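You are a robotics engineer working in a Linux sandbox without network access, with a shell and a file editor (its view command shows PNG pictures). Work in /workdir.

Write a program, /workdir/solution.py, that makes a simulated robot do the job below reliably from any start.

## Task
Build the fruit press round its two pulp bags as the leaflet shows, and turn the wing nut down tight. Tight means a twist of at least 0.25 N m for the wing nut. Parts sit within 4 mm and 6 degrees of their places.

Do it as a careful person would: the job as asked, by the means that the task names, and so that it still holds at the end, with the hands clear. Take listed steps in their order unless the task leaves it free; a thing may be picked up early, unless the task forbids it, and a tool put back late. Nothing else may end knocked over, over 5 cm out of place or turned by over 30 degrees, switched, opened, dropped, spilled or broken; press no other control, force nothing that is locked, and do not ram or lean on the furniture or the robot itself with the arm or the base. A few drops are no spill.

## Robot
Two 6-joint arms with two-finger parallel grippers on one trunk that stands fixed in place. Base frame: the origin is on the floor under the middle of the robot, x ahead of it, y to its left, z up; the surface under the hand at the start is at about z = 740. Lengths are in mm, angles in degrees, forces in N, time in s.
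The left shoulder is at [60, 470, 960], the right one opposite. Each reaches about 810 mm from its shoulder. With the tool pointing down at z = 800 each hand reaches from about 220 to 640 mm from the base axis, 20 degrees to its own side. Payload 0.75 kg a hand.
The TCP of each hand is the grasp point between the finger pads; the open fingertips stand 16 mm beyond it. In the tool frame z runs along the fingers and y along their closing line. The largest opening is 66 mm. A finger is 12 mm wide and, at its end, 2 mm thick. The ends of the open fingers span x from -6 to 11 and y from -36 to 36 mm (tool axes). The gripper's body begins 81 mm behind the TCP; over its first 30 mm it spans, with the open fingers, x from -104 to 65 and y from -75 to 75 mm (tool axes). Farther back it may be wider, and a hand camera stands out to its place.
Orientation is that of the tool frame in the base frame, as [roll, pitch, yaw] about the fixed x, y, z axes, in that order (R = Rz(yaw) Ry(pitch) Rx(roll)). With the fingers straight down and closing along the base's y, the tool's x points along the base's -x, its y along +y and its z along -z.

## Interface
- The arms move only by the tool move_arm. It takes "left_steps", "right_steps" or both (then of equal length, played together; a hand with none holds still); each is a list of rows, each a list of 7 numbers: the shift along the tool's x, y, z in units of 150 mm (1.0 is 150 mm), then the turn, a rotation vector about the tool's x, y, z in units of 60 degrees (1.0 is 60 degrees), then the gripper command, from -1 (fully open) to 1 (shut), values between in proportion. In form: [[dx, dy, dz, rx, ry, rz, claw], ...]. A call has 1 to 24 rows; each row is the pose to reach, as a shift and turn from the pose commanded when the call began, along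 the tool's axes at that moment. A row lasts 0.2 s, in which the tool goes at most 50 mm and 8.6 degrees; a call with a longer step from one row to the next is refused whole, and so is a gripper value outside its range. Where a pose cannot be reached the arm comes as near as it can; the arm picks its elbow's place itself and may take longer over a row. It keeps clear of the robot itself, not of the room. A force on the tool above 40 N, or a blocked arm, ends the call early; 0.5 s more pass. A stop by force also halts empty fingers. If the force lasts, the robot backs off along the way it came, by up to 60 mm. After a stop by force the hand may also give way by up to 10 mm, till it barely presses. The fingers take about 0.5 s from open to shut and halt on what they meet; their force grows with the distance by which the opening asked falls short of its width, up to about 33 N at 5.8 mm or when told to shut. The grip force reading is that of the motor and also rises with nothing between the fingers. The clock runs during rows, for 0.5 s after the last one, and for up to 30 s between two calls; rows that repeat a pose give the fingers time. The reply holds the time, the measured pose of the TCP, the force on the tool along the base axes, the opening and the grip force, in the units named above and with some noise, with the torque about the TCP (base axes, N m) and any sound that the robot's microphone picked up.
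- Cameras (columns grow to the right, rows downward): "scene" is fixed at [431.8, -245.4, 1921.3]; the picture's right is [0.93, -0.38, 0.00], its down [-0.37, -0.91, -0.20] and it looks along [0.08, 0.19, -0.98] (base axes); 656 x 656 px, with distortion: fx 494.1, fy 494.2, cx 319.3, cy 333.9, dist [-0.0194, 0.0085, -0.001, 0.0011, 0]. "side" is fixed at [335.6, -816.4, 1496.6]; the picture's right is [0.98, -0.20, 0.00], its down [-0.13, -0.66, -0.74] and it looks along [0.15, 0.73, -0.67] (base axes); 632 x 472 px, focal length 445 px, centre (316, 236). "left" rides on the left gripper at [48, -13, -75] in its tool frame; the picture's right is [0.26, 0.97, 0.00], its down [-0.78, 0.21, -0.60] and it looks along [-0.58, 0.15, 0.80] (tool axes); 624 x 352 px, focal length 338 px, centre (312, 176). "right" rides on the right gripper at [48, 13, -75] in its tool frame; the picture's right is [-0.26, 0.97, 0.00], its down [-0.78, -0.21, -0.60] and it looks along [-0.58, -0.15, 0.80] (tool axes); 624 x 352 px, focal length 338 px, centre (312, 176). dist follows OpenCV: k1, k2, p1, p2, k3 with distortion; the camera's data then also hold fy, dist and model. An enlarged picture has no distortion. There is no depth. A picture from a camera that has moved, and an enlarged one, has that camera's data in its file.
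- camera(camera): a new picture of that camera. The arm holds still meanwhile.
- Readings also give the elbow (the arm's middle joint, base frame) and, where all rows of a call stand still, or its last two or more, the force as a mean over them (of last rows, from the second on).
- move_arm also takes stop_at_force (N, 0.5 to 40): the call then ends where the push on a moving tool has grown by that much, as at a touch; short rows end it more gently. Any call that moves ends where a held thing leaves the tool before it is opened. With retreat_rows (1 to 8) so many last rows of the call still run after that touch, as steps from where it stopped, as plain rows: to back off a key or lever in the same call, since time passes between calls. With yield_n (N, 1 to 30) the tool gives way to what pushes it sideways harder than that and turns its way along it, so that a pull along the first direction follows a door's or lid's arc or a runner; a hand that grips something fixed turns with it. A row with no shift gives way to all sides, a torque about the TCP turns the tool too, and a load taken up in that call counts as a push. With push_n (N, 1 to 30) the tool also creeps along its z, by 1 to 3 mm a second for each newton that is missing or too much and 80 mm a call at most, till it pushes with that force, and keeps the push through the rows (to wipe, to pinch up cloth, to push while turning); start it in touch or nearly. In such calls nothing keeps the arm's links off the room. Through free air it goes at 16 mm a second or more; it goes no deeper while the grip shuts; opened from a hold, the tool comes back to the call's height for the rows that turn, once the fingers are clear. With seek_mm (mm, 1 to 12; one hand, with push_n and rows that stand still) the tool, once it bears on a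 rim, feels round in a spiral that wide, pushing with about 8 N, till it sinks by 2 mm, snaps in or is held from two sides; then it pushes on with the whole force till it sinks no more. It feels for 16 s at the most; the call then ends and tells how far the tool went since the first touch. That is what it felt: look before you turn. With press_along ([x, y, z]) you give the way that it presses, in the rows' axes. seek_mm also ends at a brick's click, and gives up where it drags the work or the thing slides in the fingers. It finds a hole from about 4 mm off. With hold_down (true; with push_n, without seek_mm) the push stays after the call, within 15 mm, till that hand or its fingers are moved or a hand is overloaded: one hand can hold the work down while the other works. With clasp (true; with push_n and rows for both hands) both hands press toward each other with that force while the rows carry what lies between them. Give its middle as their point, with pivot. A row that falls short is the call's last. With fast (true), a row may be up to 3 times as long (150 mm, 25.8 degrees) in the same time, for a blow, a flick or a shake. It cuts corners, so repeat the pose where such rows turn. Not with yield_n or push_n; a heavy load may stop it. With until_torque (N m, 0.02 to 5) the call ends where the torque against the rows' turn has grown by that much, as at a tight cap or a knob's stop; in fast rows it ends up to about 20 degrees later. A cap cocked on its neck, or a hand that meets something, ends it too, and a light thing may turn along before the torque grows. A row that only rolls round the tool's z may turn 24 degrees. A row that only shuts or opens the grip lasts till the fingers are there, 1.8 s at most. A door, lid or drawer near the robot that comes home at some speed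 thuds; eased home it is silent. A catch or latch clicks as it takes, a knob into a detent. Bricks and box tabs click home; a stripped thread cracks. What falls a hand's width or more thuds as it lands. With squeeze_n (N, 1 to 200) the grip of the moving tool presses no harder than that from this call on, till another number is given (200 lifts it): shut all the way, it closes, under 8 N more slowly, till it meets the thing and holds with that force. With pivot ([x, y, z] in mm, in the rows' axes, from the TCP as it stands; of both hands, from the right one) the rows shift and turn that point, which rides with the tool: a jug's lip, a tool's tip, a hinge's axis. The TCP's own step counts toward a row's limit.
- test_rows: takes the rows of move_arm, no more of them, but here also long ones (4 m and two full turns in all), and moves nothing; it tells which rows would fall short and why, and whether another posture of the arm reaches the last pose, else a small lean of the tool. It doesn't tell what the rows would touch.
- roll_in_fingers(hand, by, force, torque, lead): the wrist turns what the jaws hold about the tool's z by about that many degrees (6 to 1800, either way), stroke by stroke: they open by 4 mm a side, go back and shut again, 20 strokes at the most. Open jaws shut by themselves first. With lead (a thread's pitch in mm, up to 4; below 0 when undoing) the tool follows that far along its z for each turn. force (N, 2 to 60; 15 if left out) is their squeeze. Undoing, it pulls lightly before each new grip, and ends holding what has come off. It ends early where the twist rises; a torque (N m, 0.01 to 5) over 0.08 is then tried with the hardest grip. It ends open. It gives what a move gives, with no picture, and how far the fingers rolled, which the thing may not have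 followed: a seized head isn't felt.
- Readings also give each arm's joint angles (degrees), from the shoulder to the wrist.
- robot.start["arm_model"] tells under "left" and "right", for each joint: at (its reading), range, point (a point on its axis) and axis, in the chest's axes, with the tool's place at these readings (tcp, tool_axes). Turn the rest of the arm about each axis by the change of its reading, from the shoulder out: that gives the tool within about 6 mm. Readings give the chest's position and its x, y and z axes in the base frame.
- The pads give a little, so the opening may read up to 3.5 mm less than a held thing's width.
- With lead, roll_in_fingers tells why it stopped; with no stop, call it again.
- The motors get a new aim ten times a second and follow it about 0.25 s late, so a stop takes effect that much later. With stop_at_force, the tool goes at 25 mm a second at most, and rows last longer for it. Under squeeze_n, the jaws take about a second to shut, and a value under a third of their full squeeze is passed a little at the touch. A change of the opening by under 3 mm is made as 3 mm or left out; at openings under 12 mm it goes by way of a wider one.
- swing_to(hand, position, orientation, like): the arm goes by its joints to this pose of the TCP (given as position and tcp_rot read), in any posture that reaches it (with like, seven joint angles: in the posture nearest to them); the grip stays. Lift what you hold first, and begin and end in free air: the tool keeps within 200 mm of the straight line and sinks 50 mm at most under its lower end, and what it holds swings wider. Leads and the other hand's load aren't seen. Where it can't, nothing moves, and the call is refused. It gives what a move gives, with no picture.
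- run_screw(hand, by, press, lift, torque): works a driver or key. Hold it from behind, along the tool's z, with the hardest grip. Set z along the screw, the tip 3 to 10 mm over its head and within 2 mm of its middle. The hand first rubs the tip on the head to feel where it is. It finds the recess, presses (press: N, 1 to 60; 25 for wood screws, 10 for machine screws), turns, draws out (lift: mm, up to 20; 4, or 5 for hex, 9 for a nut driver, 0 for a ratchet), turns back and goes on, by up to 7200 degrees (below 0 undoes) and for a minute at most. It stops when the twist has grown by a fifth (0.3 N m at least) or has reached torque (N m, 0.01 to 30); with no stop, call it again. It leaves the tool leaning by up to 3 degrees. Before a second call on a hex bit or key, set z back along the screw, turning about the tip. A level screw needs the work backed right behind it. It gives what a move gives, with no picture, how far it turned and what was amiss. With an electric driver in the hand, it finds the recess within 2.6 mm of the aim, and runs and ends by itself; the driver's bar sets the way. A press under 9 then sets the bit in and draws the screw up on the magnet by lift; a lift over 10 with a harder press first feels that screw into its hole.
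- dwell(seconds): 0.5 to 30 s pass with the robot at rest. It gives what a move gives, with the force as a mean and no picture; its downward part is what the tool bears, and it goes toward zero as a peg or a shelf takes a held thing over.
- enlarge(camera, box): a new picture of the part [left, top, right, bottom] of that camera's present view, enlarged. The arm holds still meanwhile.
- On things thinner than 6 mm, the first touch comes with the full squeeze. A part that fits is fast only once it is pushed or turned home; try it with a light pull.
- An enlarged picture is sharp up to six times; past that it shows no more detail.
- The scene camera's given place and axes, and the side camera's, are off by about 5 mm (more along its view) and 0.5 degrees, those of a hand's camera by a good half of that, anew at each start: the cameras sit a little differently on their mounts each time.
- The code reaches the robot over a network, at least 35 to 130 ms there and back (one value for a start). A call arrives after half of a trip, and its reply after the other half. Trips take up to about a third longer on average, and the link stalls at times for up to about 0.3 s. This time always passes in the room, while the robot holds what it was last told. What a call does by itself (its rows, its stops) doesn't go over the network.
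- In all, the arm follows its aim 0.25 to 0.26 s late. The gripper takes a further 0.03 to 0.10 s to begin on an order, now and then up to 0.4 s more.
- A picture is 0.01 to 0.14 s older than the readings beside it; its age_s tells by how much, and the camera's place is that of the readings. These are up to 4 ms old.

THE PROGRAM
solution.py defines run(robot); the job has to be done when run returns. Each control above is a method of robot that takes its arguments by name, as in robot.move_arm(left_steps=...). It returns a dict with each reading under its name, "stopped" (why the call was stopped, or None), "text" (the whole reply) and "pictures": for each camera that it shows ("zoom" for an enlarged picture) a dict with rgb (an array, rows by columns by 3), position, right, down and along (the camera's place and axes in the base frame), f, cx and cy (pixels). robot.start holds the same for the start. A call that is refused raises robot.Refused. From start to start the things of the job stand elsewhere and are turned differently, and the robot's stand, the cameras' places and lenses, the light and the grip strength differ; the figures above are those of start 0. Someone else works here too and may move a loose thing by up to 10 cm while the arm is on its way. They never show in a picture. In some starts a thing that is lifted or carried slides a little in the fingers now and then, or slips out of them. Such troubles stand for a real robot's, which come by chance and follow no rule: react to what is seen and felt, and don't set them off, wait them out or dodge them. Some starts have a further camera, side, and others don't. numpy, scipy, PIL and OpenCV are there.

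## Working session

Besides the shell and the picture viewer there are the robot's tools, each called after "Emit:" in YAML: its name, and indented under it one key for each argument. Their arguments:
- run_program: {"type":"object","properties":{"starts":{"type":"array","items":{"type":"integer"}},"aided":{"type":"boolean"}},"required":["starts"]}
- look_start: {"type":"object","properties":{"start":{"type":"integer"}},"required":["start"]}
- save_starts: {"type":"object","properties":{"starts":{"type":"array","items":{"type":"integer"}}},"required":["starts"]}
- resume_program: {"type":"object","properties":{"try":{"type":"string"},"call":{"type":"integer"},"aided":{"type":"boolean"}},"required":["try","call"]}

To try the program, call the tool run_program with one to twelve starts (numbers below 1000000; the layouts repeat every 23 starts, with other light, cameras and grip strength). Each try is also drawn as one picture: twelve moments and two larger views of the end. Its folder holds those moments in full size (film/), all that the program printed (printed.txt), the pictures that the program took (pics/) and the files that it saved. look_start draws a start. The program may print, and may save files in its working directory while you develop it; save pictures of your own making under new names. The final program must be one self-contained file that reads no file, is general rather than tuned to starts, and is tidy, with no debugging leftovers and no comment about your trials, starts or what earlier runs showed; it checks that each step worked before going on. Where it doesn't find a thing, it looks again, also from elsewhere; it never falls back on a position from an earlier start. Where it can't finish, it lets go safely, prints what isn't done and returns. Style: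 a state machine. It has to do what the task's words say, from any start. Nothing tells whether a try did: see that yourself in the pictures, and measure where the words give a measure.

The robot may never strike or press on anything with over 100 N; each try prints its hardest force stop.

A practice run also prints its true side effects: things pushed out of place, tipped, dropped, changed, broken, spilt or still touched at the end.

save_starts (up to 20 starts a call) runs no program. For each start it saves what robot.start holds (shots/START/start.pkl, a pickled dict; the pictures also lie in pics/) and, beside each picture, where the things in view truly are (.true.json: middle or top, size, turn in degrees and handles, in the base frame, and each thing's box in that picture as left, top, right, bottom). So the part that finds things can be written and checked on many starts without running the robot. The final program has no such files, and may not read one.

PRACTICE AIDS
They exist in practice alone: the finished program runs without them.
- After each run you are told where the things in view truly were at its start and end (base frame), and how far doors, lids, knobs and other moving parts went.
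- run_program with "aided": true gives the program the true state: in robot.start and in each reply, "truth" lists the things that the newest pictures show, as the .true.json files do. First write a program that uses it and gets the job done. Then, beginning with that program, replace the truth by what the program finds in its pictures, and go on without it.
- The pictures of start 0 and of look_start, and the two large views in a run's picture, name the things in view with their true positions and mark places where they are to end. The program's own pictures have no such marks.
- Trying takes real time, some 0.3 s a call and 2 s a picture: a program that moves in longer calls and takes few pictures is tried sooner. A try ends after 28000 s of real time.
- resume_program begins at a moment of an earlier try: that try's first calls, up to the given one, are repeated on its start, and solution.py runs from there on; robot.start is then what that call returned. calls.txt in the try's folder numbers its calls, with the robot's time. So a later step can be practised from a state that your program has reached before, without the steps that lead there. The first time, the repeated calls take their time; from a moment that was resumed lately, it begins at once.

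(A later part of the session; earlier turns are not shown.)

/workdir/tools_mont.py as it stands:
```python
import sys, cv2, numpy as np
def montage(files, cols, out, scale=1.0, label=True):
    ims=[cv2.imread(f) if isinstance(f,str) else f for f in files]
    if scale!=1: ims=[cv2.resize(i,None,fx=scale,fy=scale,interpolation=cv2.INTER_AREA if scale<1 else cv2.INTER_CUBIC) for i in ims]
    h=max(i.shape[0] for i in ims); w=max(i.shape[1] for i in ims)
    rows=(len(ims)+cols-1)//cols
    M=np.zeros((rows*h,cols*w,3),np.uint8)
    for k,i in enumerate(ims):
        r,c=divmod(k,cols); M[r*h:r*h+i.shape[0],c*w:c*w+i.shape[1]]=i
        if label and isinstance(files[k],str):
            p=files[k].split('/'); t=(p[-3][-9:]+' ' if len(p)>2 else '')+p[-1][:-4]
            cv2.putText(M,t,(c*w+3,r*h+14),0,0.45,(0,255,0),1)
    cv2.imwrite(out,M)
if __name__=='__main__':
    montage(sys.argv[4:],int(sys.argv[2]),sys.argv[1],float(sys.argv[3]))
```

```bash
cd /workdir && cat src/10_geometry.py src/20_kit.py
```

```text
"""Builds the fruit press round its two pulp bags and turns the wing nut down tight.

Lengths are in mm and angles in degrees. The world frame has its z along the
spindle, its x away from the spout, and the heights of the robot's base frame.
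A pose is a 4 x 4 matrix; most functions also take stacks of poses.
"""
import itertools

import cv2
import numpy as np
from scipy.spatial import ConvexHull
from scipy.spatial.transform import Rotation

X, Y, Z = np.eye(3)


class Trouble(Exception):
    """A step did not work out."""


# ---------------------------------------------------------------- poses

def unit(v):
    v = np.asarray(v, float)
    return v / (np.linalg.norm(v, axis=-1, keepdims=True) + 1e-12)


def rot(v):
    """Rotation matrices for rotation vectors."""
    v = np.radians(np.asarray(v, float))
    angle = np.linalg.norm(v, axis=-1)[..., None, None]
    K = np.zeros(v.shape + (3,))
    K[..., 2, 1], K[..., 0, 2], K[..., 1, 0] = v[..., 0], v[..., 1], v[..., 2]
    K = K - K.swapaxes(-1, -2)
    return np.eye(3) + np.sinc(angle / np.pi) * K + np.sinc(angle / (2 * np.pi)) ** 2 / 2 * (K @ K)


def pose(R=np.eye(3), p=(0, 0, 0)):
    R, p = np.asarray(R, float), np.asarray(p, float)
    T = np.zeros(np.broadcast_shapes(R.shape[:-2], p.shape[:-1]) + (4, 4))
    T[..., :3, :3], T[..., :3, 3], T[..., 3, 3] = R, p, 1
    return T


def shift(p):
    return pose(p=p)


def turn(axis, angle):
    return pose(rot(np.multiply.outer(angle, axis)))


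def inv(T):
    R = T[..., :3, :3].swapaxes(-1, -2)
    return pose(R, -(R @ T[..., :3, 3:])[..., 0])


def motion(d):
    """The pose for six numbers: a shift and a rotation vector."""
    d = np.asarray(d, float)
    return pose(rot(d[..., 3:]), d[..., :3])


def twist(T):
    """The six numbers of a pose; the inverse of motion."""
    v = Rotation.from_matrix(T[..., :3, :3].reshape(-1, 3, 3)).as_rotvec(degrees=True)
    return np.concatenate([T[..., :3, 3], v.reshape(T.shape[:-2] + (3,))], -1)


def apply(T, points):
    return points @ T[..., :3, :3].swapaxes(-1, -2) + T[..., None, :3, 3]


def heading(angle):
    angle = np.radians(angle)
    return np.stack([np.cos(angle), np.sin(angle), 0 * angle], -1)


def angle_between(a, b):
    return np.degrees(np.arccos(np.clip((unit(a) * unit(b)).sum(-1), -1, 1)))


def between(A, B, parts):
    """Poses on the straight way from A to B."""
    return A @ motion(np.multiply.outer(parts, twist(inv(A) @ B)))


def spread(sigmas):
    return np.diag(np.square(np.asarray(sigmas, float)))


# ---------------------------------------------------------------- shapes

class Solids:
    """Convex bodies, each given by its planes, with a ball that holds it."""
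    PLANES = 16

    def __init__(self, planes=np.zeros((0, PLANES, 4)), balls=np.zeros((0, 4))):
        self.planes, self.balls = planes, balls

    @classmethod
    def hull(cls, points):
        points = np.asarray(points, float)
        planes = np.unique(ConvexHull(points).equations.round(4), axis=0)
        assert len(planes) <= cls.PLANES
        middle = (points.min(0) + points.max(0)) / 2
        ball = np.append(middle, np.linalg.norm(points - middle, axis=1).max())
        return cls(np.resize(planes, (1, cls.PLANES, 4)), ball[None])

    @classmethod
    def prism(cls, outline, low, high):
        return cls.hull([(x, y, z) for x, y in outline for z in (low, high)])

    @classmethod
    def box(cls, xs, ys, zs):
        return cls.hull(list(itertools.product(xs, ys, zs)))

    @classmethod
    def ring(cls, inner, outer, low, high, count=20):
        a, b = circle(inner, count), circle(outer, count)
        return cls.union(cls.prism([a[i - 1], a[i], b[i], b[i - 1]], low, high) for i in range(count))

    @classmethod
    def union(cls, many):
        many = [cls(), *many]
        return cls(np.concatenate([s.planes for s in many]), np.concatenate([s.balls for s in many]))

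    def __add__(self, other):
        return Solids.union([self, other])

    def at(self, T):
        return Solids(self.planes @ inv(T), np.c_[apply(T, self.balls[:, :3]), self.balls[:, 3]])

    def grown(self, margin):
        return Solids(self.planes - [0, 0, 0, margin], self.balls + [0, 0, 0, 2 * max(margin, 0)])

    def distance(self, points, reach=60.0):
        """How far points lie outside of the bodies (below zero: inside), up to reach."""
        flat = points.reshape(-1, 3)
        result = np.full(len(flat), reach, np.float32)
        gap = np.maximum(np.maximum(flat.min(0) - self.balls[:, :3], self.balls[:, :3] - flat.max(0)), 0)
        near = np.linalg.norm(gap, axis=1) < self.balls[:, 3] + reach
        columns = np.vstack([flat.T, np.ones(len(flat))]).astype(np.float32)
        for planes in self.planes[near].astype(np.float32):
            np.minimum(result, (planes @ columns).max(0), out=result)
        return result.reshape(points.shape[:-1])

    def hide(self, points, eye):
        """Which of the points cannot be seen from the eye."""
        rays = points - eye
        length = np.linalg.norm(rays, axis=1, keepdims=True)
        towards = self.balls[:, :3] - eye
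        along = rays / length @ towards.T
        radius = self.balls[:, 3]
        ray, body = np.nonzero(((towards ** 2).sum(1) - along ** 2 < radius ** 2)
                               & (along > -radius) & (along < length + radius))
        planes = self.planes[body]
        start = planes[..., :3] @ eye + planes[..., 3]
        rate = (planes[..., :3] @ rays[ray][..., None])[..., 0] + 1e-9
        crossing = -start / rate
        enter = np.where(rate < 0, crossing, 0).max(1, initial=0)
        leave = np.where(rate > 0, crossing, 1).min(1, initial=1)
        hidden = np.zeros(len(points), bool)
        hidden[ray[enter < leave]] = True
        return hidden


class Edges:
    """Short stretches of edge: middle, half the stretch, and the normals of the faces that meet there."""

    def __init__(self, table):
        self.table = np.reshape(table, (-1, 4, 3))
        self.points, self.halves, self.first, self.second = self.table.swapaxes(0, 1)
        self.sharp = (self.first * self.second).sum(1) < 0.9

    @classmethod
    def line(cls, a, b, first, second, step=7.0):
        a, b = np.asarray(a, float), np.asarray(b, float)
        count = max(1, round(np.linalg.norm(b - a) / step))
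        half = (b - a) / count / 2
        return cls([(a + (2 * i + 1) * half, half, first, second) for i in range(count)])

    @classmethod
    def wall(cls, outline, low, high, rims="top foot sides", step=7.0):
        """The edges of an upright wall; its outline runs anticlockwise, or clockwise round a hole."""
        corners = np.c_[outline, np.zeros(len(outline))]
        after = np.roll(corners, -1, 0)
        normals = unit(np.cross(after - corners, Z))
        lines = []
        for a, b, normal, before in zip(corners, after, normals, np.roll(normals, 1, 0)):
            if "top" in rims:
                lines.append(cls.line(a + high * Z, b + high * Z, Z, normal, step))
            if "foot" in rims:
                lines.append(cls.line(a + low * Z, b + low * Z, -Z, normal, step))
            if "sides" in rims:
                lines.append(cls.line(a + low * Z, a + high * Z, before, normal, step))
        return cls.union(lines)

    @classmethod
    def union(cls, many):
        return cls(np.concatenate([e.table for e in many]))

    def __add__(self, other):
        return Edges.union([self, other])

    def __getitem__(self, which):
        return Edges(self.table[which])

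    def __len__(self):
        return len(self.table)

    def at(self, T):
        table = self.table @ T[:3, :3].T
        table[:, 0] += T[:3, 3]
        return Edges(table)

    def facing(self, eye):
        """Which stretches show as a line from the eye, or from each of a stack of eyes."""
        a = eye @ self.first.T > (self.points * self.first).sum(1)
        b = eye @ self.second.T > (self.points * self.second).sum(1)
        return (a != b) | (a & self.sharp)


def circle(radius, count=32):
    return radius * heading(np.arange(count) * 360 / count)[:, :2]


def oblong(x, y):
    return np.array([(x, y), (-x, y), (-x, -y), (x, -y)]) / 2


def segment(radius, cut, count=14):
    """The outline of a disc beyond a straight cut, about its own middle, with the round side toward x."""
    end = np.degrees(np.arccos(cut / radius))
    return radius * heading(np.linspace(-end, end, count))[:, :2] - [(radius + cut) / 2, 0]


# ---------------------------------------------------------------- the kit

TABLE, MAT, RACK = 740.0, 752.0, 776.0
RING, FLOOR, SLOT_FLOOR, SPINDLE_TOP = 819.0, 819.0, 795.0, 982.0
MAT_OUTLINE = oblong(330, 860) + [-50, 0]
SOCKETS = [oblong(39.4, 19.4) + [38 + x, 260 + y] for x in (-33, 33) for y in range(-92, 93, 46)]


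def decagon(apothem):
    return circle(apothem / np.cos(np.radians(18)), 10)


PRESS = Solids.union([
    Solids.prism(circle(106, 14), 780, 809.5),
    Solids.prism(decagon(67.8), 800, RING),
    Solids.prism(oblong(28, 30) + [-116, 0], 785, 803),
    *(Solids.prism(circle(11, 8) + 92 * heading(a)[:2], MAT, 785) for a in (60, 180, 300)),
])
SPINDLE = Solids.prism(circle(7.2, 12), FLOOR, SPINDLE_TOP)
BENCH = Solids.union([
    Solids.box((-255, 600), (-900, 600), (TABLE - 40, TABLE)),
    Solids.prism(MAT_OUTLINE, TABLE - 10, MAT),
    *(Solids.prism(outline, MAT - 10, RACK) for outline in SOCKETS),
])
FIXTURES = PRESS + SPINDLE + BENCH

PRESS_EDGES = Edges.union([
    Edges.wall(decagon(67.8), 0, RING, "top"),
    Edges.wall(decagon(52.8), 0, FLOOR, "top"),
    Edges.wall(circle(104, 64), 0, 809.5, "top", 12),
    Edges.wall(circle(99, 64)[::-1], 0, 809.5, "top", 12),
    Edges.wall(circle(7, 24), FLOOR + 10, SPINDLE_TOP - 4, "sides", 10),
])
BENCH_EDGES = Edges.union([
    Edges.wall(MAT_OUTLINE, 0, MAT, "top", 16),
    *(Edges.wall(outline, 0, RACK, "top", 14) for outline in SOCKETS),
])
LANDMARKS = PRESS_EDGES + BENCH_EDGES
```

```bash
cd /workdir && cat src/30_vision.py
```

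```text
# ---------------------------------------------------------------- pictures

def shades(rgb):
    """Log brightness and two colour differences; a change of light or colour cast only shifts them."""
    logs = np.log(cv2.GaussianBlur(rgb.astype(np.float32), (0, 0), 0.7) + 12)
    return cv2.transform(logs, np.array([[0.33, 0.34, 0.33], [1.2, -1.2, 0], [0, 0.7, -0.7]], np.float32))


def edginess(slope):
    return slope ** 2 / (slope ** 2 + 0.03 ** 2)


def camera_pose(picture):
    u, _, v = np.linalg.svd(np.column_stack([picture[k] for k in ("right", "down", "along")]))
    return pose(u @ v, picture["position"])


class View:
    """A picture with its camera's pose in the world, and the bodies of the robot that cover it."""
    BINS = 8

    def __init__(self, image, T, focal, centre, cover=Solids()):
        self.image, self.T, self.focal, self.cover = image, T, focal, cover
        self.centre = np.asarray(centre, float)
        self.size = np.array(image.shape[1::-1])
        self.maps = {}

    @classmethod
    def of(cls, picture, T, cover=Solids()):
        return cls(shades(picture["rgb"]), T, picture["f"], (picture["cx"] - 0.5, picture["cy"] - 0.5), cover)

    @classmethod
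    def overhead(cls, views, xs, ys, scale=1.3):
        """Pictures taken from one spot, joined into one that looks straight down on a part of the bench."""
        T = pose(np.diag([1, -1, -1]), views[0].eye)
        size = (int((xs[1] - xs[0]) * scale), int((ys[1] - ys[0]) * scale))
        focal = scale * (T[2, 3] - MAT)
        centre = (scale * (T[0, 3] - xs[0]), scale * (ys[1] - T[1, 3]))
        joined = cls(np.zeros((size[1], size[0], 3), np.float32), T, focal, centre, views[0].cover)
        filled = np.zeros(size[::-1], bool)
        for view in views:
            H = joined.lens @ T[:3, :3].T @ view.T[:3, :3] @ np.linalg.inv(view.lens)
            image = cv2.warpPerspective(view.image, H, size, borderMode=cv2.BORDER_REPLICATE)
            inside = np.pad(np.ones(view.size[::-1] - 6, np.uint8), 3)
            inside = cv2.warpPerspective(inside, H, size, flags=cv2.INTER_NEAREST) > 0
            shared = inside & filled
            if shared.sum() > 500:
                image += np.median((joined.image[shared] - image[shared])[::7], axis=0)
            joined.image[inside & ~filled] = image[inside & ~filled]
            filled |= inside
        joined.image[~filled] = joined.image[filled][::50].mean(0)
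        return joined

    @property
    def eye(self):
        return self.T[:3, 3]

    @property
    def lens(self):
        return np.array([[self.focal, 0, self.centre[0]], [0, self.focal, self.centre[1]], [0, 0, 1]])

    def project(self, points):
        local = (points - self.eye) @ self.T[:3, :3]
        return self.focal * local[..., :2] / np.maximum(local[..., 2:], 1e-3) + self.centre

    def on_level(self, pixels, height):
        """The points at a height that the pixels show."""
        rays = np.concatenate([(pixels - self.centre) / self.focal, np.ones(pixels.shape[:-1] + (1,))], -1)
        rays = rays @ self.T[:3, :3].T
        return self.eye + rays * ((height - self.eye[2]) / rays[..., 2])[..., None]

    def inside(self, pixels, border=3):
        return ((pixels > border) & (pixels < self.size - 1 - border)).all(-1)

    def shown(self, edges, cover=Solids()):
        """Which of the edges (world frame) are in the picture and not hidden."""
        good = edges.facing(self.eye) & self.inside(self.project(edges.points))
        good[good] = ~(self.cover + cover).hide(edges.points[good], self.eye)
        return good

    def colours(self, points):
        pixels = np.clip(self.project(points).round().astype(int), 0, self.size - 1)
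        return self.image[pixels[..., 1], pixels[..., 0]]

    def edge_map(self, level):
        """Edge strength for each direction, shrunk by 2 ** level and widened by one of its cells."""
        if not self.maps:
            gx, gy = (cv2.Sobel(self.image, -1, i, 1 - i, scale=1 / 8) for i in (1, 0))
            xx, xy, yy = (cv2.GaussianBlur(cv2.transform(m, np.ones((1, 3), np.float32)), (0, 0), 0.8)
                          for m in (gx * gx, gx * gy, gy * gy))
            slope = np.sqrt(cv2.magnitude(xx - yy, 2 * xy))
            across = cv2.phase(xx - yy, 2 * xy) / 2
            v, u = np.indices(slope.shape, np.float32)
            du, dv = np.cos(across), np.sin(across)
            crest = (slope > 0.008) & (slope >= np.maximum(cv2.remap(slope, u + du, v + dv, cv2.INTER_LINEAR),
                                                           cv2.remap(slope, u - du, v - dv, cv2.INTER_LINEAR)))
            off = np.abs((across[crest][:, None] * self.BINS / np.pi - np.arange(self.BINS)) % self.BINS
                         - self.BINS / 2)
            thin = np.zeros(slope.shape + (self.BINS,), np.uint8)
            thin[crest] = 255 * edginess(slope[crest])[:, None] * np.clip(2.4 - 2 * off, 0, 1)
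            self.maps["thin"] = thin
        if level not in self.maps:
            cell = 2 ** level
            pooled = cv2.dilate(self.maps["thin"], np.ones((cell, cell)), anchor=(0, 0))[::cell, ::cell]
            wide = cv2.dilate(pooled, np.ones((3, 3)))
            soft = cv2.addWeighted(wide, 0.75, cv2.blur(wide, (3, 3)), 0.25, 0)
            self.maps[level] = cv2.addWeighted(soft, 1.0, cv2.blur(wide, (11, 11)), -0.5, 0)
        return self.maps[level]

    def rate(self, edges, poses, slack, own_side=False):
        """Summed edge strength and number of stretches for each pose of the edges, to within slack mm."""
        depth = np.linalg.norm(apply(poses[0], edges.points).mean(0) - self.eye)
        level = int(np.clip(round(np.log2(slack * self.focal / depth / 1.5)), 0, 4))
        table = self.edge_map(level)
        P = (self.lens @ (inv(self.T) @ poses)[:, :3]).astype(np.float32)
        u, v, w = (P[:, :, :3] @ edges.points.T.astype(np.float32) + P[:, :, 3:]).swapaxes(0, 1)
        du, dv, dw = (P[:, :, :3] @ edges.halves.T.astype(np.float32)).swapaxes(0, 1)
        w = np.maximum(w, 1e-3)
        u, v = u / w, v / w
        way = np.rint(np.arctan2(dv - v * dw, du - u * dw) * (self.BINS / np.pi)).astype(int) % self.BINS
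        good = (u > 0) & (v > 0) & (u < self.size[0] - 1) & (v < self.size[1] - 1)
        if own_side:
            good &= edges.facing(apply(inv(poses), self.eye[None])[:, 0])
        u, v = ((c * good + 0.5).astype(int) >> level for c in (u, v))
        return (table[v, u, way] * good).sum(1) / 255, good.sum(1)

    def scan(self, edges, turns, height, most, level=1):
        """The poses at which level edges, at about that height, match this overhead view best."""
        scale = self.focal / (self.eye[2] - height) / 2 ** level
        pad = int(np.linalg.norm(edges.points[:, :2], axis=1).max() * scale) + 2
        table = self.edge_map(level)
        rows, columns = table.shape[:2]
        planes = np.pad(np.moveaxis(table, 2, 0), ((0, 0), (pad, pad), (pad, pad))).astype(np.uint16, order="C")
        best, best_turn = np.zeros((rows, columns), np.uint16), np.zeros((rows, columns), np.float32)
        for angle in turns:
            turned = edges.at(turn(Z, angle))
            ways = np.rint(np.arctan2(-turned.halves[:, 1], turned.halves[:, 0]) * self.BINS / np.pi) % self.BINS
            total = np.zeros_like(best)
            for way, (u, v) in zip(ways.astype(int), np.rint(turned.points[:, :2] * [scale, -scale]).astype(int) + pad):
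                total += planes[way, v:v + rows, u:u + columns]
            np.copyto(best_turn, angle, where=total > best)
            np.maximum(best, total, out=best)
        smooth = cv2.GaussianBlur(best.astype(np.float32), (0, 0), 0.8)
        v, u = np.nonzero((smooth == cv2.dilate(smooth, np.ones((7, 7)))) & (best > 0.15 * 255 * len(edges)))
        order = np.argsort(-smooth[v, u])[:most]
        pixels = (np.c_[u, v][order] + 0.5) * 2 ** level - 0.5
        return pose(rot(np.outer(best_turn[v, u][order], Z)), self.on_level(pixels, height))

    def probe(self, edges, slack):
        """For each stretch (world frame): its normal in the picture, the offset in pixels of the likeliest
        edge along that normal, and how clear that edge is."""
        middle = self.project(edges.points)
        half = self.project(edges.points + edges.halves) - middle
        normal = unit(half[:, ::-1] * [1, -1])
        slack = np.maximum(slack * self.focal / np.linalg.norm(edges.points - self.eye, axis=1), 1.0)[:, None]
        reach = int(min(2.2 * slack.max(), 30)) + 2
        steps = np.arange(-reach, reach + 1.0)
        grid = (middle[:, None, None] + np.linspace(-0.7, 0.7, 4)[:, None, None] * half[:, None, None]
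                + steps[:, None] * normal[:, None, None]).astype(np.float32).reshape(len(middle), -1, 2)
        strip = cv2.remap(self.image, grid, None, cv2.INTER_LINEAR, borderMode=cv2.BORDER_REPLICATE)
        strip = strip.reshape(len(middle), 4, -1, 3).sum(1)
        change = strip[:, 2:] - strip[:, :-2]
        slope = np.sqrt(np.einsum("ijk,ijk->ij", change, change)) / 8
        low, mid, high = slope[:, :-2], slope[:, 1:-1], slope[:, 2:]
        offset = steps[2:-2] + np.clip((high - low) / (4 * mid - 2 * low - 2 * high + 1e-9), -0.5, 0.5)
        clear = edginess(mid) * ((mid >= low) & (mid >= high))
        best = np.arange(len(middle)), (clear * mid ** 0.25 * np.exp(-0.5 * (offset / slack) ** 2)).argmax(1)
        return normal, offset[best], clear[best] * np.exp(-0.5 * (offset[best] / slack[:, 0]) ** 2)


class Fit:
    """Moves a set of edges until they lie on the edges in some views.

    The pose is frame @ motion(d) @ inv(frame) @ start, where d has the given covariance beforehand.
    """

    def __init__(self, edges, start, views, frame, covariance, cover=Solids(), body=Solids()):
        self.edges, self.views, self.frame, self.covariance = edges, views, frame, covariance
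        self.cover, self.body = cover, body.grown(-0.8)
        self.local = inv(frame) @ start
        self.prior = np.linalg.inv(covariance)
        self.d, self.information = np.zeros(6), np.zeros((6, 6))
        self.support = self.count = 0.0

    @property
    def pose(self):
        return self.frame @ motion(self.d) @ self.local

    @property
    def quality(self):
        return self.support / (self.count + 2)

    @property
    def doubt(self):
        """The covariance of d that is left after the fit."""
        return np.linalg.inv(self.information + self.prior)

    def seen(self, least=3):
        T = self.pose
        placed, cover = self.edges.at(T), self.cover + self.body.at(T)
        pairs = [(view, self.edges[view.shown(placed, cover)]) for view in self.views]
        return [(view, edges) for view, edges in pairs if len(edges) >= least]

    def search(self, slacks, count=600, keep=4):
        """Random trials that close in on the best poses; gives a few distinct values of d."""
        random = np.random.default_rng(0)
        root = np.linalg.cholesky(self.covariance)
        seen = [(view, edges[::1 + len(edges) // 160]) for view, edges in self.seen()]
        total = sum(len(edges) for _, edges in seen) + 1
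        trials = np.vstack([np.linalg.solve(root, self.d), random.normal(size=(3 * count, 6))])
        for slack, scatter in zip(slacks, (0.4, 0.25, 0.15, 0.08, 0.05)):
            poses = self.frame @ motion(trials @ root.T) @ self.local
            score = sum((view.rate(edges, poses, slack)[0] / total for view, edges in seen),
                        -0.003 * (trials ** 2).sum(1))
            elite = trials[np.argsort(-score)[:24]]
            trials = np.vstack([elite, np.repeat(elite, count // 24, 0)])
            trials[24:] += scatter * random.normal(size=trials[24:].shape) * (random.random(trials[24:].shape) < 0.6)
        places = apply(self.frame @ motion(elite @ root.T) @ self.local, self.edges.points[::7])
        chosen = []
        for i, place in enumerate(places):
            if all(np.abs(place - places[j]).max() > 2 * slacks[-1] for j in chosen):
                chosen.append(i)
        return elite[chosen[:keep]] @ root.T

    def refine(self, slacks, tolerance=0.25):
        """Gauss-Newton steps on the offsets to the nearest edges, with a search width for each step."""
        for step, slack in enumerate(slacks):
            if step % 3 == 0:
                seen = self.seen()
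            F = self.frame @ motion(self.d)
            H, g = np.zeros((6, 6)), np.zeros(6)
            self.support = self.count = 0.0
            for view, edges in seen:
                placed = edges.at(F @ self.local)
                normal, offset, weight = view.probe(placed, slack)
                ray = (placed.points - view.eye) @ view.T[:3, :3]
                scale = view.focal / ray[:, 2]
                push = np.c_[normal, -(normal * ray[:, :2]).sum(1) / ray[:, 2]] @ view.T[:3, :3].T * scale[:, None]
                push, lever = push @ self.frame[:3, :3], (placed.points - F[:3, 3]) @ self.frame[:3, :3]
                J = np.hstack([push, np.radians(np.cross(lever, push))])
                weighted = J.T * (weight / (0.5 ** 2 + (tolerance * scale) ** 2) / 4)
                H += weighted @ J
                g += weighted @ offset
                self.support += weight.sum()
                self.count += len(weight)
            self.information = H
            self.d = self.d + np.linalg.solve(H + self.prior, g - self.prior @ self.d)
        return self

    def solve(self, coarse, fine=(2, 1.4, 1, 0.7, 0.5, 0.5), count=600, keep=4):
        """Searches coarsely, refines each find, and keeps the best."""
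        results = []
        for self.d in [self.d, *self.search(coarse, count, keep)]:
            self.refine(fine)
            merit = self.support - 0.25 * self.count - 0.3 * self.d @ self.prior @ self.d
            results.append((merit, self.d, self.information, self.support, self.count))
        _, self.d, self.information, self.support, self.count = max(results, key=lambda r: r[0])
        return self


def locate_camera(view, covariance, cover=Solids(), landmarks=LANDMARKS):
    """Corrects a view's pose by the fixed things that it shows; gives the fit."""
    fit = Fit(landmarks, np.eye(4), [view], view.T, covariance, cover, FIXTURES)
    reach = np.linalg.norm(view.eye - MAT * Z)
    blur = np.sqrt(np.trace(covariance[:3, :3]) + np.trace(covariance[3:, 3:]) * (np.radians(reach) / 2) ** 2)
    if blur > 4:
        fit.solve([s for s in (12, 8, 5, 3, 2) if s < blur], count=900)
    else:
        fit.refine((2.5, 1.5, 1, 0.7, 0.5, 0.5))
    view.T = inv(fit.pose) @ view.T
    return fit


def find_kit(picture):
    """The base frame's pose in the world, from a picture of the scene camera."""
    view = View.overhead([View.of(picture, camera_pose(picture))], (150, 1000), (-800, 800), 0.7)
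    rim = Edges.union(Edges.wall(circle(radius, 40), 0, 0, "top", 20) for radius in (104, 69))
    centres = view.scan(rim, [0], 812, 5, level=0)[:, :3, 3] * [1, 1, 0]
    poses = (shift(centres)[:, None] @ turn(Z, np.arange(0, 360, 1.0))).reshape(-1, 4, 4)
    if not len(poses):
        raise Trouble("the press is not in view")
    return inv(poses[view.rate(LANDMARKS[LANDMARKS.first[:, 2] > 0.9][::3], poses, 4)[0].argmax()])
```

```bash
cd /workdir && cat src/40_arm_model.py dv.py
```

```text
# ---------------------------------------------------------------- the arms' geometry

HANDS = ("left", "right")
SIDE = {"left": 1, "right": -1}
OTHER = {"left": "right", "right": "left"}
OFFSET, UPPER_ARM, FOREARM, HAND = 59.55, 300.0, 300.0, 199.75
LOWEST = np.array([-170, -100, 27, -171, -100, -171.0])
HIGHEST = np.array([170, 66, 172, 171, 122, 171.0])
PARKED = np.array([0, -60, 122, 0, 112, 0.0])
FULL_OPENING = 66.0


def links(hand, q):
    """The frames of the six joints and of the tool, in the robot's base frame."""
    side = SIDE[hand]
    T = shift((60, 470 * side, 960))
    frames = []
    for joint, (step, axis) in enumerate((((0, 0, 0), -side * Z), ((0, 0, 0), Y), ((OFFSET, 0, UPPER_ARM), Y),
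                                          ((0, 0, 0), -side * X), ((FOREARM, 0, 0), Y), ((0, 0, 0), -side * X))):
        T = T @ pose(rot(np.multiply.outer(q[..., joint] - 90 * (joint == 2), axis)), step)
        frames.append(T)
    return frames + [T @ pose(rot(90 * Y), HAND * X)]


def forward(hand, q):
    return links(hand, q)[-1]


def axes(hand, frames):
    """The direction and a point of each joint's axis."""
    signs = (-SIDE[hand], 1, 1, -SIDE[hand], 1, -SIDE[hand])
    return (np.stack([s * T[..., :3, c] for T, s, c in zip(frames, signs, (2, 1, 1, 0, 1, 0))], -2),
            np.stack([T[..., :3, 3] for T in frames[:6]], -2))


def jacobian(hand, q):
    """Shift of the TCP and turn of the tool for one degree of each joint, along the base axes."""
    frames = links(hand, q)
    axis, point = axes(hand, frames)
    lever = np.radians(np.cross(axis, frames[-1][..., None, :3, 3] - point))
    return np.concatenate([lever, axis], -1).swapaxes(-1, -2)


def gravity(hand, q, load=0.0):
    """The torque (N m) of the links' weight and of a load (kg) at the TCP about each joint."""
    frames = links(hand, q)
    axis, point = axes(hand, frames)
    torque = np.zeros(q.shape)
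    for joint, mass, place in ((1, 0.79, (21, 0, 226)), (3, 0.73, (187, 0, 0)), (5, 0.96, (103, 0, 18)),
                               (5, load, (HAND, 0, 0))):
        lever = apply(frames[joint], np.array([place], float)) - point
        moment = lever[..., 0] * axis[..., 1] - lever[..., 1] * axis[..., 0]
        torque[..., :joint + 1] += 9.81e-3 * mass * moment[..., :joint + 1]
    return torque


def inverse(hand, T):
    """Both wrist postures (second last axis) for tool poses in the base frame; NaN beyond reach."""
    side = -SIDE[hand]
    wrist = T[..., :3, 3] - HAND * T[..., :3, 2] - (60, -470 * side, 960)
    span, upper = np.linalg.norm(wrist, axis=-1), np.hypot(OFFSET, UPPER_ARM)
    crook = np.arctan2(OFFSET, UPPER_ARM)
    waist = np.arctan2(wrist[..., 1], wrist[..., 0])
    with np.errstate(invalid="ignore"):
        shoulder = (np.arccos(wrist[..., 2] / span) - crook
                    - np.arccos((upper ** 2 + span ** 2 - FOREARM ** 2) / (2 * upper * span)))
        elbow = np.pi + crook - np.arccos((upper ** 2 + FOREARM ** 2 - span ** 2) / (2 * upper * FOREARM))
    forearm = (rot(np.multiply.outer(np.degrees(waist), Z))
               @ rot(np.multiply.outer(np.degrees(shoulder + elbow) - 90, Y)))
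    M = forearm.swapaxes(-1, -2) @ T[..., :3, :3] @ rot(-90 * Y)
    return np.degrees(np.stack([np.stack([
        side * waist, shoulder, elbow, side * np.arctan2(flip * M[..., 1, 0], -flip * M[..., 2, 0]),
        flip * np.arccos(np.clip(M[..., 0, 0], -1, 1)), side * np.arctan2(flip * M[..., 0, 1], flip * M[..., 0, 2]),
    ], -1) for flip in (1, -1)], -2))


def joints_near(hand, q, T):
    """The joint angles close to q that give the tool pose T (base frame)."""
    for _ in range(3):
        now, J = forward(hand, q), jacobian(hand, q)
        error = np.append(T[:3, 3] - now[:3, 3], twist(T @ inv(now))[3:])
        q = q + np.linalg.solve(J.T @ J + 0.002 * np.eye(6), J.T @ error)
    return q


class Calibration:
    """Where an arm truly is for its joint readings, learnt from the poses that its camera finds.

    The unknowns are the pose of the arm's base, an offset of each joint, how far the joints
    bend under weight, and the camera's seat on the hand.
    """
    SIGMAS = np.array([11, 11, 4, 0.5, 0.5, 0.9, 0.6, 1.0, 1.2, 2.0, 2.0, 6.0, 0.04, 0.06, 0.5, 0.5,
                       3, 3, 3, 0.35, 0.35, 0.35])
    SCATTER = spread([0.35] * 3 + [0.08] * 3)

    def __init__(self, hand, base, mount):
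        self.hand, self.base, self.given_mount = hand, base, mount
        self.values = np.zeros(len(self.SIGMAS))
        self.covariance = spread(self.SIGMAS)
        self.sightings = []

    def placement(self, values):
        shoulder = shift((60, 470 * SIDE[self.hand], 960))
        return self.base @ shoulder @ motion(values[..., :6]) @ inv(shoulder)

    def bend(self, q, values):
        softness = np.zeros(values.shape[:-1] + (6,))
        softness[..., 1:5] = values[..., 12:16]
        return values[..., 6:12] + softness * (gravity(self.hand, q) - [0, 7, 4, 0, 0, 0])

    @property
    def mount(self):
        return self.given_mount @ motion(self.values[16:])

    def frames(self, q):
        placement = self.placement(self.values)
        return [placement @ T for T in links(self.hand, q + self.bend(q, self.values))]

    def tool(self, q):
        return self.frames(q)[-1]

    def joints(self, T):
        """The readings (two wrist postures) at which the tool has the world pose T; NaN where it cannot."""
        q = inverse(self.hand, inv(self.placement(self.values)) @ T)
        q = q - self.bend(q, self.values)
        return np.where(((q > LOWEST) & (q < HIGHEST)).all(-1, keepdims=True), q, np.nan)

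    def camera(self, q):
        """The camera's poses at the readings q, and how they change with each unknown."""
        values = self.values + 1e-3 * np.vstack([np.zeros(len(self.values)), np.eye(len(self.values))])[:, None]
        T = (self.placement(values) @ forward(self.hand, q + self.bend(q, values))
             @ self.given_mount @ motion(values[..., 16:]))
        return T[0], twist(inv(T[0]) @ T[1:]).transpose(1, 2, 0) / 1e-3

    def expect(self, q):
        """The camera's pose at the readings q, with its covariance."""
        T, J = self.camera(q[None])
        return T[0], J[0] @ self.covariance @ J[0].T + self.SCATTER

    def learn(self, q, T, information):
        weight = information @ np.linalg.inv(np.eye(6) + self.SCATTER @ information)
        self.sightings = self.sightings[:10] + self.sightings[10:][-40:] + [(q, T, weight)]
        readings, found, weights = map(np.array, zip(*self.sightings))
        prior = np.linalg.inv(spread(self.SIGMAS))
        for step in range(3):
            T, J = self.camera(readings)
            error = twist(inv(T) @ found)[..., None]
            misfit = error.swapaxes(1, 2) @ weights @ error
            weighted = J.swapaxes(1, 2) @ weights / (1 + misfit * (step > 0) / 20)
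            self.covariance = np.linalg.inv((weighted @ J).sum(0) + prior)
            self.values = self.values + self.covariance @ ((weighted @ error).sum(0)[:, 0] - prior @ self.values)


# The outline of a finger: for each z, from and to which x it goes and its outer face beyond the pad's.
FINGER = np.array([(16, 0.5, 10.5, 2), (0, -6, 11.5, 9), (-35, -19, 17, 23), (-62, -27, 28, 26), (-78, -20, 22, 26)])
FINGER_SLANT = 0.085


def finger_points(zs, across):
    """Points on the inner and outer face of the finger on the +y side, with the jaws shut."""
    low, high, outer = (np.interp(-zs, -FINGER[:, 0], FINGER[:, i]) for i in (1, 2, 3))
    return np.array([(x, y, z) for z, a, b, o in zip(zs, low, high, outer)
                     for x in np.linspace(a, b, across) for y in (FINGER_SLANT * (16 - z), o)])


FINGER_SOLID = Solids.union(Solids.hull(finger_points(FINGER[i:i + 2, 0], 2)) for i in range(len(FINGER) - 1))
FINGER_DOTS = np.vstack([finger_points(np.array([16, 12, 7, 1, -6, -14.0]), 3),
                         finger_points(np.array([-23, -33, -43, -53, -63, -72.0]), 5)])
HAND_SOLID = Solids.union([Solids.box((-33, 30), (-75, 75), (-106, -78)), Solids.box((-104, -33), (-22, 22), (-130, -85)),
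                           Solids.box((-36, 30), (-38, 38), (-215, -106))])
HAND_BALLS = np.array(
    [(x, y, -92, 16) for x in (-19, 0, 16) for y in np.linspace(-63, 63, 7)]
    + [(x, y, z, 17) for x, z in ((-89, -99), (-92, -117), (-70, -107), (-72, -120)) for y in (-9, 9)]
    + [(-45, 0, -116, 17), (-5, 0, -120, 28), (0, 0, -155, 42), (0, 0, -195, 36)])
FOREARM_BALLS = np.array([(x, 0, 0, 34) for x in range(0, 281, 40)], float)
FOREARM_SOLID = Solids.box((0, FOREARM + 20), (-32, 32), (-32, 32))
UPPER_ARM_SOLID = Solids.box((-40, 80), (-45, 45), (-60, UPPER_ARM + 30))


def finger_solids(opening):
    finger = FINGER_SOLID.at(shift(opening / 2 * Y))
    return finger + finger.at(np.diag([1.0, -1, 1, 1]))


def hand_balls(hand, opening):
    """Points and radii that fill the gripper, in the tool frame."""
    finger = np.c_[FINGER_DOTS + opening / 2 * Y, np.zeros(len(FINGER_DOTS))]
    camera = [(53, -13 * SIDE[hand], -80, 13), (36, -10 * SIDE[hand], -84, 7)]
    return np.vstack([finger, finger * [1, -1, 1, 1], HAND_BALLS, camera])


def hand_solids(hand, opening):
    side = -SIDE[hand]
    return finger_solids(opening) + HAND_SOLID + Solids.box((25, 65), (2 * side, 24 * side), (-92, -69))
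import sys; sys.path.insert(0,'/workdir')
import dev, pickle, time, glob, json
from lib import *
from tools_mont import montage
np.set_printoptions(precision=2,suppress=True,linewidth=200)
def read_pose(r,h): return pose(Rotation.from_euler('xyz',r[h+'_tcp_rot'],degrees=True).as_matrix(),r[h+'_position'])
def unshade(view):
    M=np.array([[0.33,0.34,0.33],[1.2,-1.2,0],[0,0.7,-0.7]]); return np.ascontiguousarray(np.clip(np.exp(view.image@np.linalg.inv(M).T)-12,0,255)[...,::-1].astype(np.uint8))
def draw(view,items,scale=2,cover=Solids(),gamma=.8):
    im=cv2.resize((255*(unshade(view)/255)**gamma).astype(np.uint8),None,fx=scale,fy=scale,interpolation=cv2.INTER_CUBIC)
    for it in items:
        e,col=it[:2]; e=e[view.shown(e,it[2] if len(it)>2 else cover)]
        for a,b in zip(view.project(e.points-.55*e.halves),view.project(e.points+.55*e.halves)):
            cv2.line(im,tuple((((a+.5)*scale-.5)*16).astype(int).tolist()),tuple((((b+.5)*scale-.5)*16).astype(int).tolist()),col,1,cv2.LINE_AA,4)
    return im
def dataset(l,verbose=False):
    Zs=dev.zooms(l); st=dev.start(l); t0=time.process_time()
    base=find_kit(Zs[0]); T0=base@camera_pose(Zs[0])
    top=View.overhead([View.of(p,T0) for p in Zs[1:]],(-300,290),(-640,640)); before=top.T
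    f=locate_camera(top,spread([12,12,8,.5,.5,.6])); t1=time.process_time()
    if verbose: print(l,'kit',twist(inv(base)),'scene',f.d,round(f.quality,2),round(t1-t0,1),'s')
    log=pickle.load(open(dev.rundir(l)+'/log.pkl','rb')); views={}; cal={}
    for h in HANDS:
        mount=inv(read_pose(st,h))@camera_pose(st['pictures'][h]); c=cal[h]=Calibration(h,base,mount); views[h]=[]; out=[]
        for p,e in zip(dev.hands(l,h),[e for e in log if e['h']==h]):
            q=joints_near(h,np.delete(e['r'][h+'_joint angles'],2),camera_pose(p)@inv(mount))
            T,cov=c.expect(q); v=View.of(p,T); 
            v.cover=finger_solids(66).grown(3).at(c.tool(q))
            f=locate_camera(v,cov); c.learn(q,v.T,f.information); v.q=q; v.cover=finger_solids(66).grown(2).at(v.T@inv(c.mount)); views[h].append(v)
            out.append(f'{f.quality:.2f}/{f.count:.0f}/{np.linalg.norm(f.d[:3]):.1f}')
        res=np.array([twist(inv(c.expect(v.q)[0])@v.T) for v in views[h]])
        if verbose: print('  ',h[0],' '.join(out),'res',np.abs(res[:,:3]).max().round(1),np.abs(res[:,3:]).max().round(2),'roll',c.values[11].round(1),'cam',c.values[16:].round(1),round(time.process_time()-t1,1),'s'); t1=time.process_time()
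    return dict(base=base,top=top,views=views,cal=cal)
```

View /workdir/start0/pics/000_scene.png

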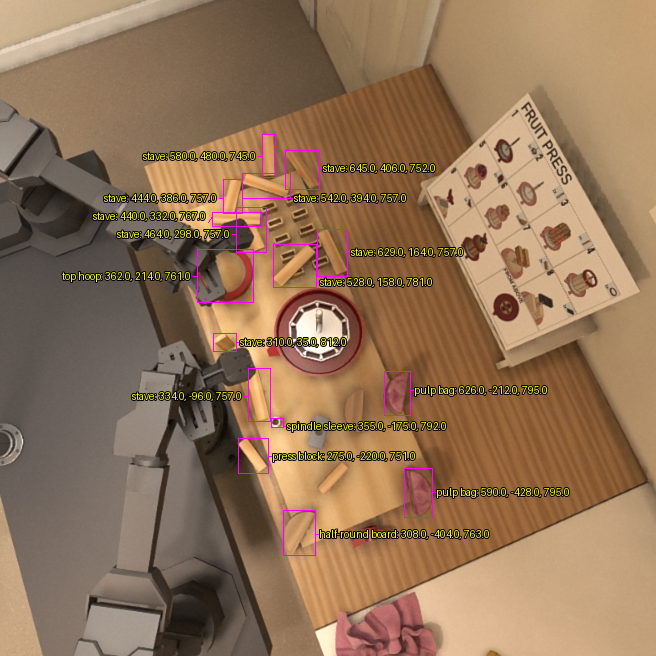

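```bash
cd /workdir && cat dev.py exp2.py exp4.py && ls tmp | head -100 && ls start0 start0/pics
```

```text
import pickle, json, cv2, numpy as np
from tools_mont import montage
def start(s): return pickle.load(open(f'/workdir/shots/{s}/start.pkl','rb'))
def truth(s): return json.load(open(f'/workdir/shots/{s}/pics/000_scene.true.json'))['things']
def proj(p,X):
    X=np.asarray(X,float); d=X-np.asarray(p['position'])
    x=d@np.asarray(p['right']); y=d@np.asarray(p['down']); z=d@np.asarray(p['along'])
    x=x/z; y=y/z
    if 'dist' in p:
        k1,k2,p1,p2,k3=p['dist']; r2=x*x+y*y; g=1+k1*r2+k2*r2*r2+k3*r2**3
        x,y=x*g+2*p1*x*y+p2*(r2+2*x*x), y*g+p1*(r2+2*y*y)+2*p2*x*y
    return np.stack([p['f']*x+p['cx'],p.get('fy',p['f'])*y+p['cy']],-1)
def top(p,z=757,x0=200,x1=820,y0=-620,y1=680,res=1.0):
    xs=np.arange(x1,x0,-res); ys=np.arange(y1,y0,-res)
    X,Y=np.meshgrid(xs,ys,indexing='ij')
    uv=proj(p,np.stack([X,Y,np.full_like(X,z)],-1)).astype(np.float32)
    return cv2.remap(p['rgb'][...,::-1].copy(),uv[...,0]-.5,uv[...,1]-.5,cv2.INTER_CUBIC)
def loadpic(path):
    p=json.load(open(path[:-4]+'.json'))
    for k in ('position','right','down','along','dist'):
        if k in p: p[k]=np.array(p[k],float)
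    p['rgb']=cv2.imread(path)[...,::-1].copy()
    return p
def ray(p,u,v):
    d=np.asarray(p['along'])+np.asarray(p['right'])*(u-p['cx'])/p['f']+np.asarray(p['down'])*(v-p['cy'])/p.get('fy',p['f'])
    return np.asarray(p['position'],float), d/np.linalg.norm(d)
def tri(*obs):
    A=np.zeros((3,3)); b=np.zeros(3)
    for p,u,v in obs:
        o,d=ray(p,u,v); M=np.eye(3)-np.outer(d,d); A+=M; b+=M@o
    X=np.linalg.solve(A,b)
    return X.round(1),[round(float(np.linalg.norm(np.cross(X-ray(*o)[0],ray(*o)[1]))),1) for o in obs]
def onz(p,u,v,z):
    o,d=ray(p,u,v); return o+d*(z-o[2])/d[2]
import glob
def rundir(l): return glob.glob(f'/workdir/runs/00[67]_start{l}')[0]
def zooms(l): return [loadpic(f) for f in sorted(glob.glob(rundir(l)+'/pics/*_zoom.png'))]
def hands(l,h): return [loadpic(f) for f in sorted(glob.glob(rundir(l)+f'/pics/*_{h}.png'))][1:]
def mosaic(Z,z=757,x0=220,x1=820,y0=-560,y1=660,res=1.0):
    xs=np.arange(x1,x0,-res); ys=np.arange(y1,y0,-res)
    X,Y=np.meshgrid(xs,ys,indexing='ij'); P=np.stack([X,Y,np.full_like(X,z)],-1)
    out=np.zeros(X.shape+(3,),np.uint8); best=np.full(X.shape,-1e9)
    for p in Z:
        uv=proj(p,P).astype(np.float32); H,W=p['rgb'].shape[:2]
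        m=np.minimum(np.minimum(uv[...,0],W-uv[...,0]),np.minimum(uv[...,1],H-uv[...,1]))
        im=cv2.remap(p['rgb'][...,::-1].copy(),uv[...,0]-.5,uv[...,1]-.5,cv2.INTER_CUBIC)
        k=(m>best)&(m>0); out[k]=im[k]; best[k]=m[k]
    return out
import pickle
LOG=[]
class Arm:
    def __init__(s,robot,h): s.robot=robot; s.h=h; s.grip=-1
    def swing(s,q):
        T=fk(s.h,q)
        s.r=s.robot.swing_to(hand=s.h,position=list(T[:3,3]),orientation=list(Rot.from_matrix(T[:3,:3]).as_euler('xyz',degrees=True)),like=list(np.insert(q,2,0)))
        s.cmd=T; s.q=np.array(q,float)
def look(h,target,az,pitch,dist,roll=0):
    m=-SIGN[h]; cp=np.array([48,-13*m,-75.]); C=np.array([[.26*m,.97,0],[-.78,.21*m,-.6],[-.58,.15*m,.8]]).T
    a=np.array([np.cos(np.radians(az))*np.cos(np.radians(pitch)),np.sin(np.radians(az))*np.cos(np.radians(pitch)),-np.sin(np.radians(pitch))])
    best=None
    for roll in range(0,360,15):
        r=np.cross(a,[0,0,1.]); r/=np.linalg.norm(r); r=rot(a*roll)@r
        R=np.c_[r,np.cross(a,r),a]@C.T; u,_,v=np.linalg.svd(R); R=u@v
        T=pose(R,np.array(target)-a*dist-R@cp)
        P=np.array([[0,0,16],[-104,0,-81],[65,0,-81],[0,75,-81],[0,-75,-81],[-104,0,-140]])@R.T+T[:3,3]
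        if P[:,2].min()<1000: continue
        for q in ik(h,T):
            if q[4]>15:
                c=abs(q[3])+abs(q[5]-q[0]*.5)*.7
                if best is None or c<best[0]: best=c,q
def run(robot):
    A={h:Arm(robot,h) for h in SIGN}; park=np.array([0,-45,118,0,107,0.])
    for h in A: A[h].swing(park)
    p=robot.start['pictures']['scene']
    def pr(X):
        d=np.array(X)-p['position']; return p['f']*np.array([d@p['right'],d@p['down']])/(d@p['along'])+[p['cx'],p['cy']]
    px=p['f']/(p['position'][2]-760)
    def z(X,half):
        c=np.clip(pr(X),half*px,656-half*px); robot.enlarge(camera='scene',box=[*(c-half*px),*(c+half*px)])
    robot.enlarge(camera='scene',box=[0,0,656,656])
    for y in (-410,-130,170,460):
        for x in (390,640): z([x,y,760],205)
    for h in A:
        m=-SIGN[h]
        for t,az,pi,d in (([550,20*m,800],-45,62,370),([550,60*m,800],-10,60,350),([550,60*m,800],-85,60,350),([420,300*m,755],-30,72,360),([620,380*m,755],-10,65,380),([380,60*m,755],-60,70,370)):
            q=look(h,t,az*m,pi,d)
            if q is None: print('none',h,t); continue
            A[h].swing(q); r0=A[h].r
            robot.camera(camera=h)
            LOG.append(dict(h=h,q=q,r={k:v for k,v in r0.items() if k!='pictures'}))
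        A[h].swing(park)
    pickle.dump(LOG,open('log.pkl','wb'))
import pickle
LOG=[]
class Arm:
    def __init__(s,robot,h): s.robot=robot; s.h=h; s.grip=-1
    def swing(s,q):
        T=fk(s.h,q)
        s.r=s.robot.swing_to(hand=s.h,position=list(T[:3,3]),orientation=list(Rot.from_matrix(T[:3,:3]).as_euler('xyz',degrees=True)),like=list(np.insert(q,2,0)))
        s.cmd=T; s.q=np.array(q,float); s.log('swing')
    def log(s,tag): LOG.append(dict(h=s.h,tag=tag,q=s.q.copy(),r={k:v for k,v in s.r.items() if k!='pictures'}))
    def qs(s,Q,tag='',**kw):
        rows=[]
        for q in Q:
            D=np.linalg.inv(s.cmd)@fk(s.h,q); rows.append([*(D[:3,3]/150),*(Rot.from_matrix(D[:3,:3]).as_rotvec(degrees=True)/60),s.grip])
        s.r=s.robot.move_arm(**{s.h+'_steps':rows},**kw); s.q=np.array(Q[-1],float); s.cmd=fk(s.h,s.q); s.log(tag)
    def to(s,q,tag='',n=None):
        q=np.array(q,float); n=n or int(max(1,np.ceil(np.abs(q-s.q).sum()/7)))
        s.qs(np.linspace(s.q,q,n+1)[1:],tag)
    def dwell(s,t): s.r=s.robot.dwell(seconds=t); s.log('dwell')
def tool(z,x,p):
    z=np.array(z,float); z/=np.linalg.norm(z); x=np.array(x,float); x-=z*(x@z); x/=np.linalg.norm(x)
    return pose(np.c_[x,np.cross(z,x),z],p)
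def best(h,T): return min(ik(h,T),key=lambda q:abs(q[3])+.3*abs(q[5]))
def run(robot):
    A={h:Arm(robot,h) for h in SIGN}; park=np.array([0,-45,118,0,107,0.])
    for h in A: A[h].swing(park)
    L,R=A['left'],A['right']
    q0=best('left',tool([.3,-.7,-.6],[0,0,1],[470,60,1040])); L.swing(q0); L.dwell(2)
    sg=np.array([1,1,1,1,1,1.])
    def reset():
        L.to(q0-sg*3,'reset'); L.to(q0,'reset',4)
    for tag,d,rep,kw in (('zero',0,1,{}),('tiny',.02,1,{}),('small',.12,1,{}),('small3',.12,3,{}),('big',.6,1,{}),('big3',.6,3,{}),('slow',.3,1,dict(stop_at_force=35))):
        reset()
        for i in range(12): L.qs([L.q+sg*d]*rep,tag,**kw)
    reset()
    for i in range(12): L.qs(np.linspace(L.q,L.q+.3,5)[1:],'ramp')
    reset()
    for i in range(12): L.swing(L.q+.3)
    pickle.dump(LOG,open('log.pkl','wb'))
G.pkl
V.pkl
V2.pkl
V3.pkl
a.png
an3.py
an3b.py
an4.py
an5.py
an6.py
b.png
e0.png
e1.png
e2.png
e3.png
e4.png
e5.png
edges.py
fing_005_start0_left.png
fing_005_start0_right.png
fing_005_start23_left.png
fing_005_start23_right.png
fitk.py
g0.png
g1.png
g2.png
g3.png
g4.png
grip.py
log.pkl
m.png
top0.png
top1.png
top10.png
top11.png
top12.png
top13.png
top14.png
top15.png
top16.png
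top17.png
top18.png
top19.png
top2.png
top20.png
top21.png
top22.png
top3.png
top4.png
top5.png
top6.png
top7.png
top8.png
top9.png
tops0.png
tops12.png
tops18.png
tops6.png
start0:
pics

start0/pics:
000_left.json
000_left.png
000_right.json
000_right.png
000_scene.json
000_scene.png
000_side.json
000_side.png
```

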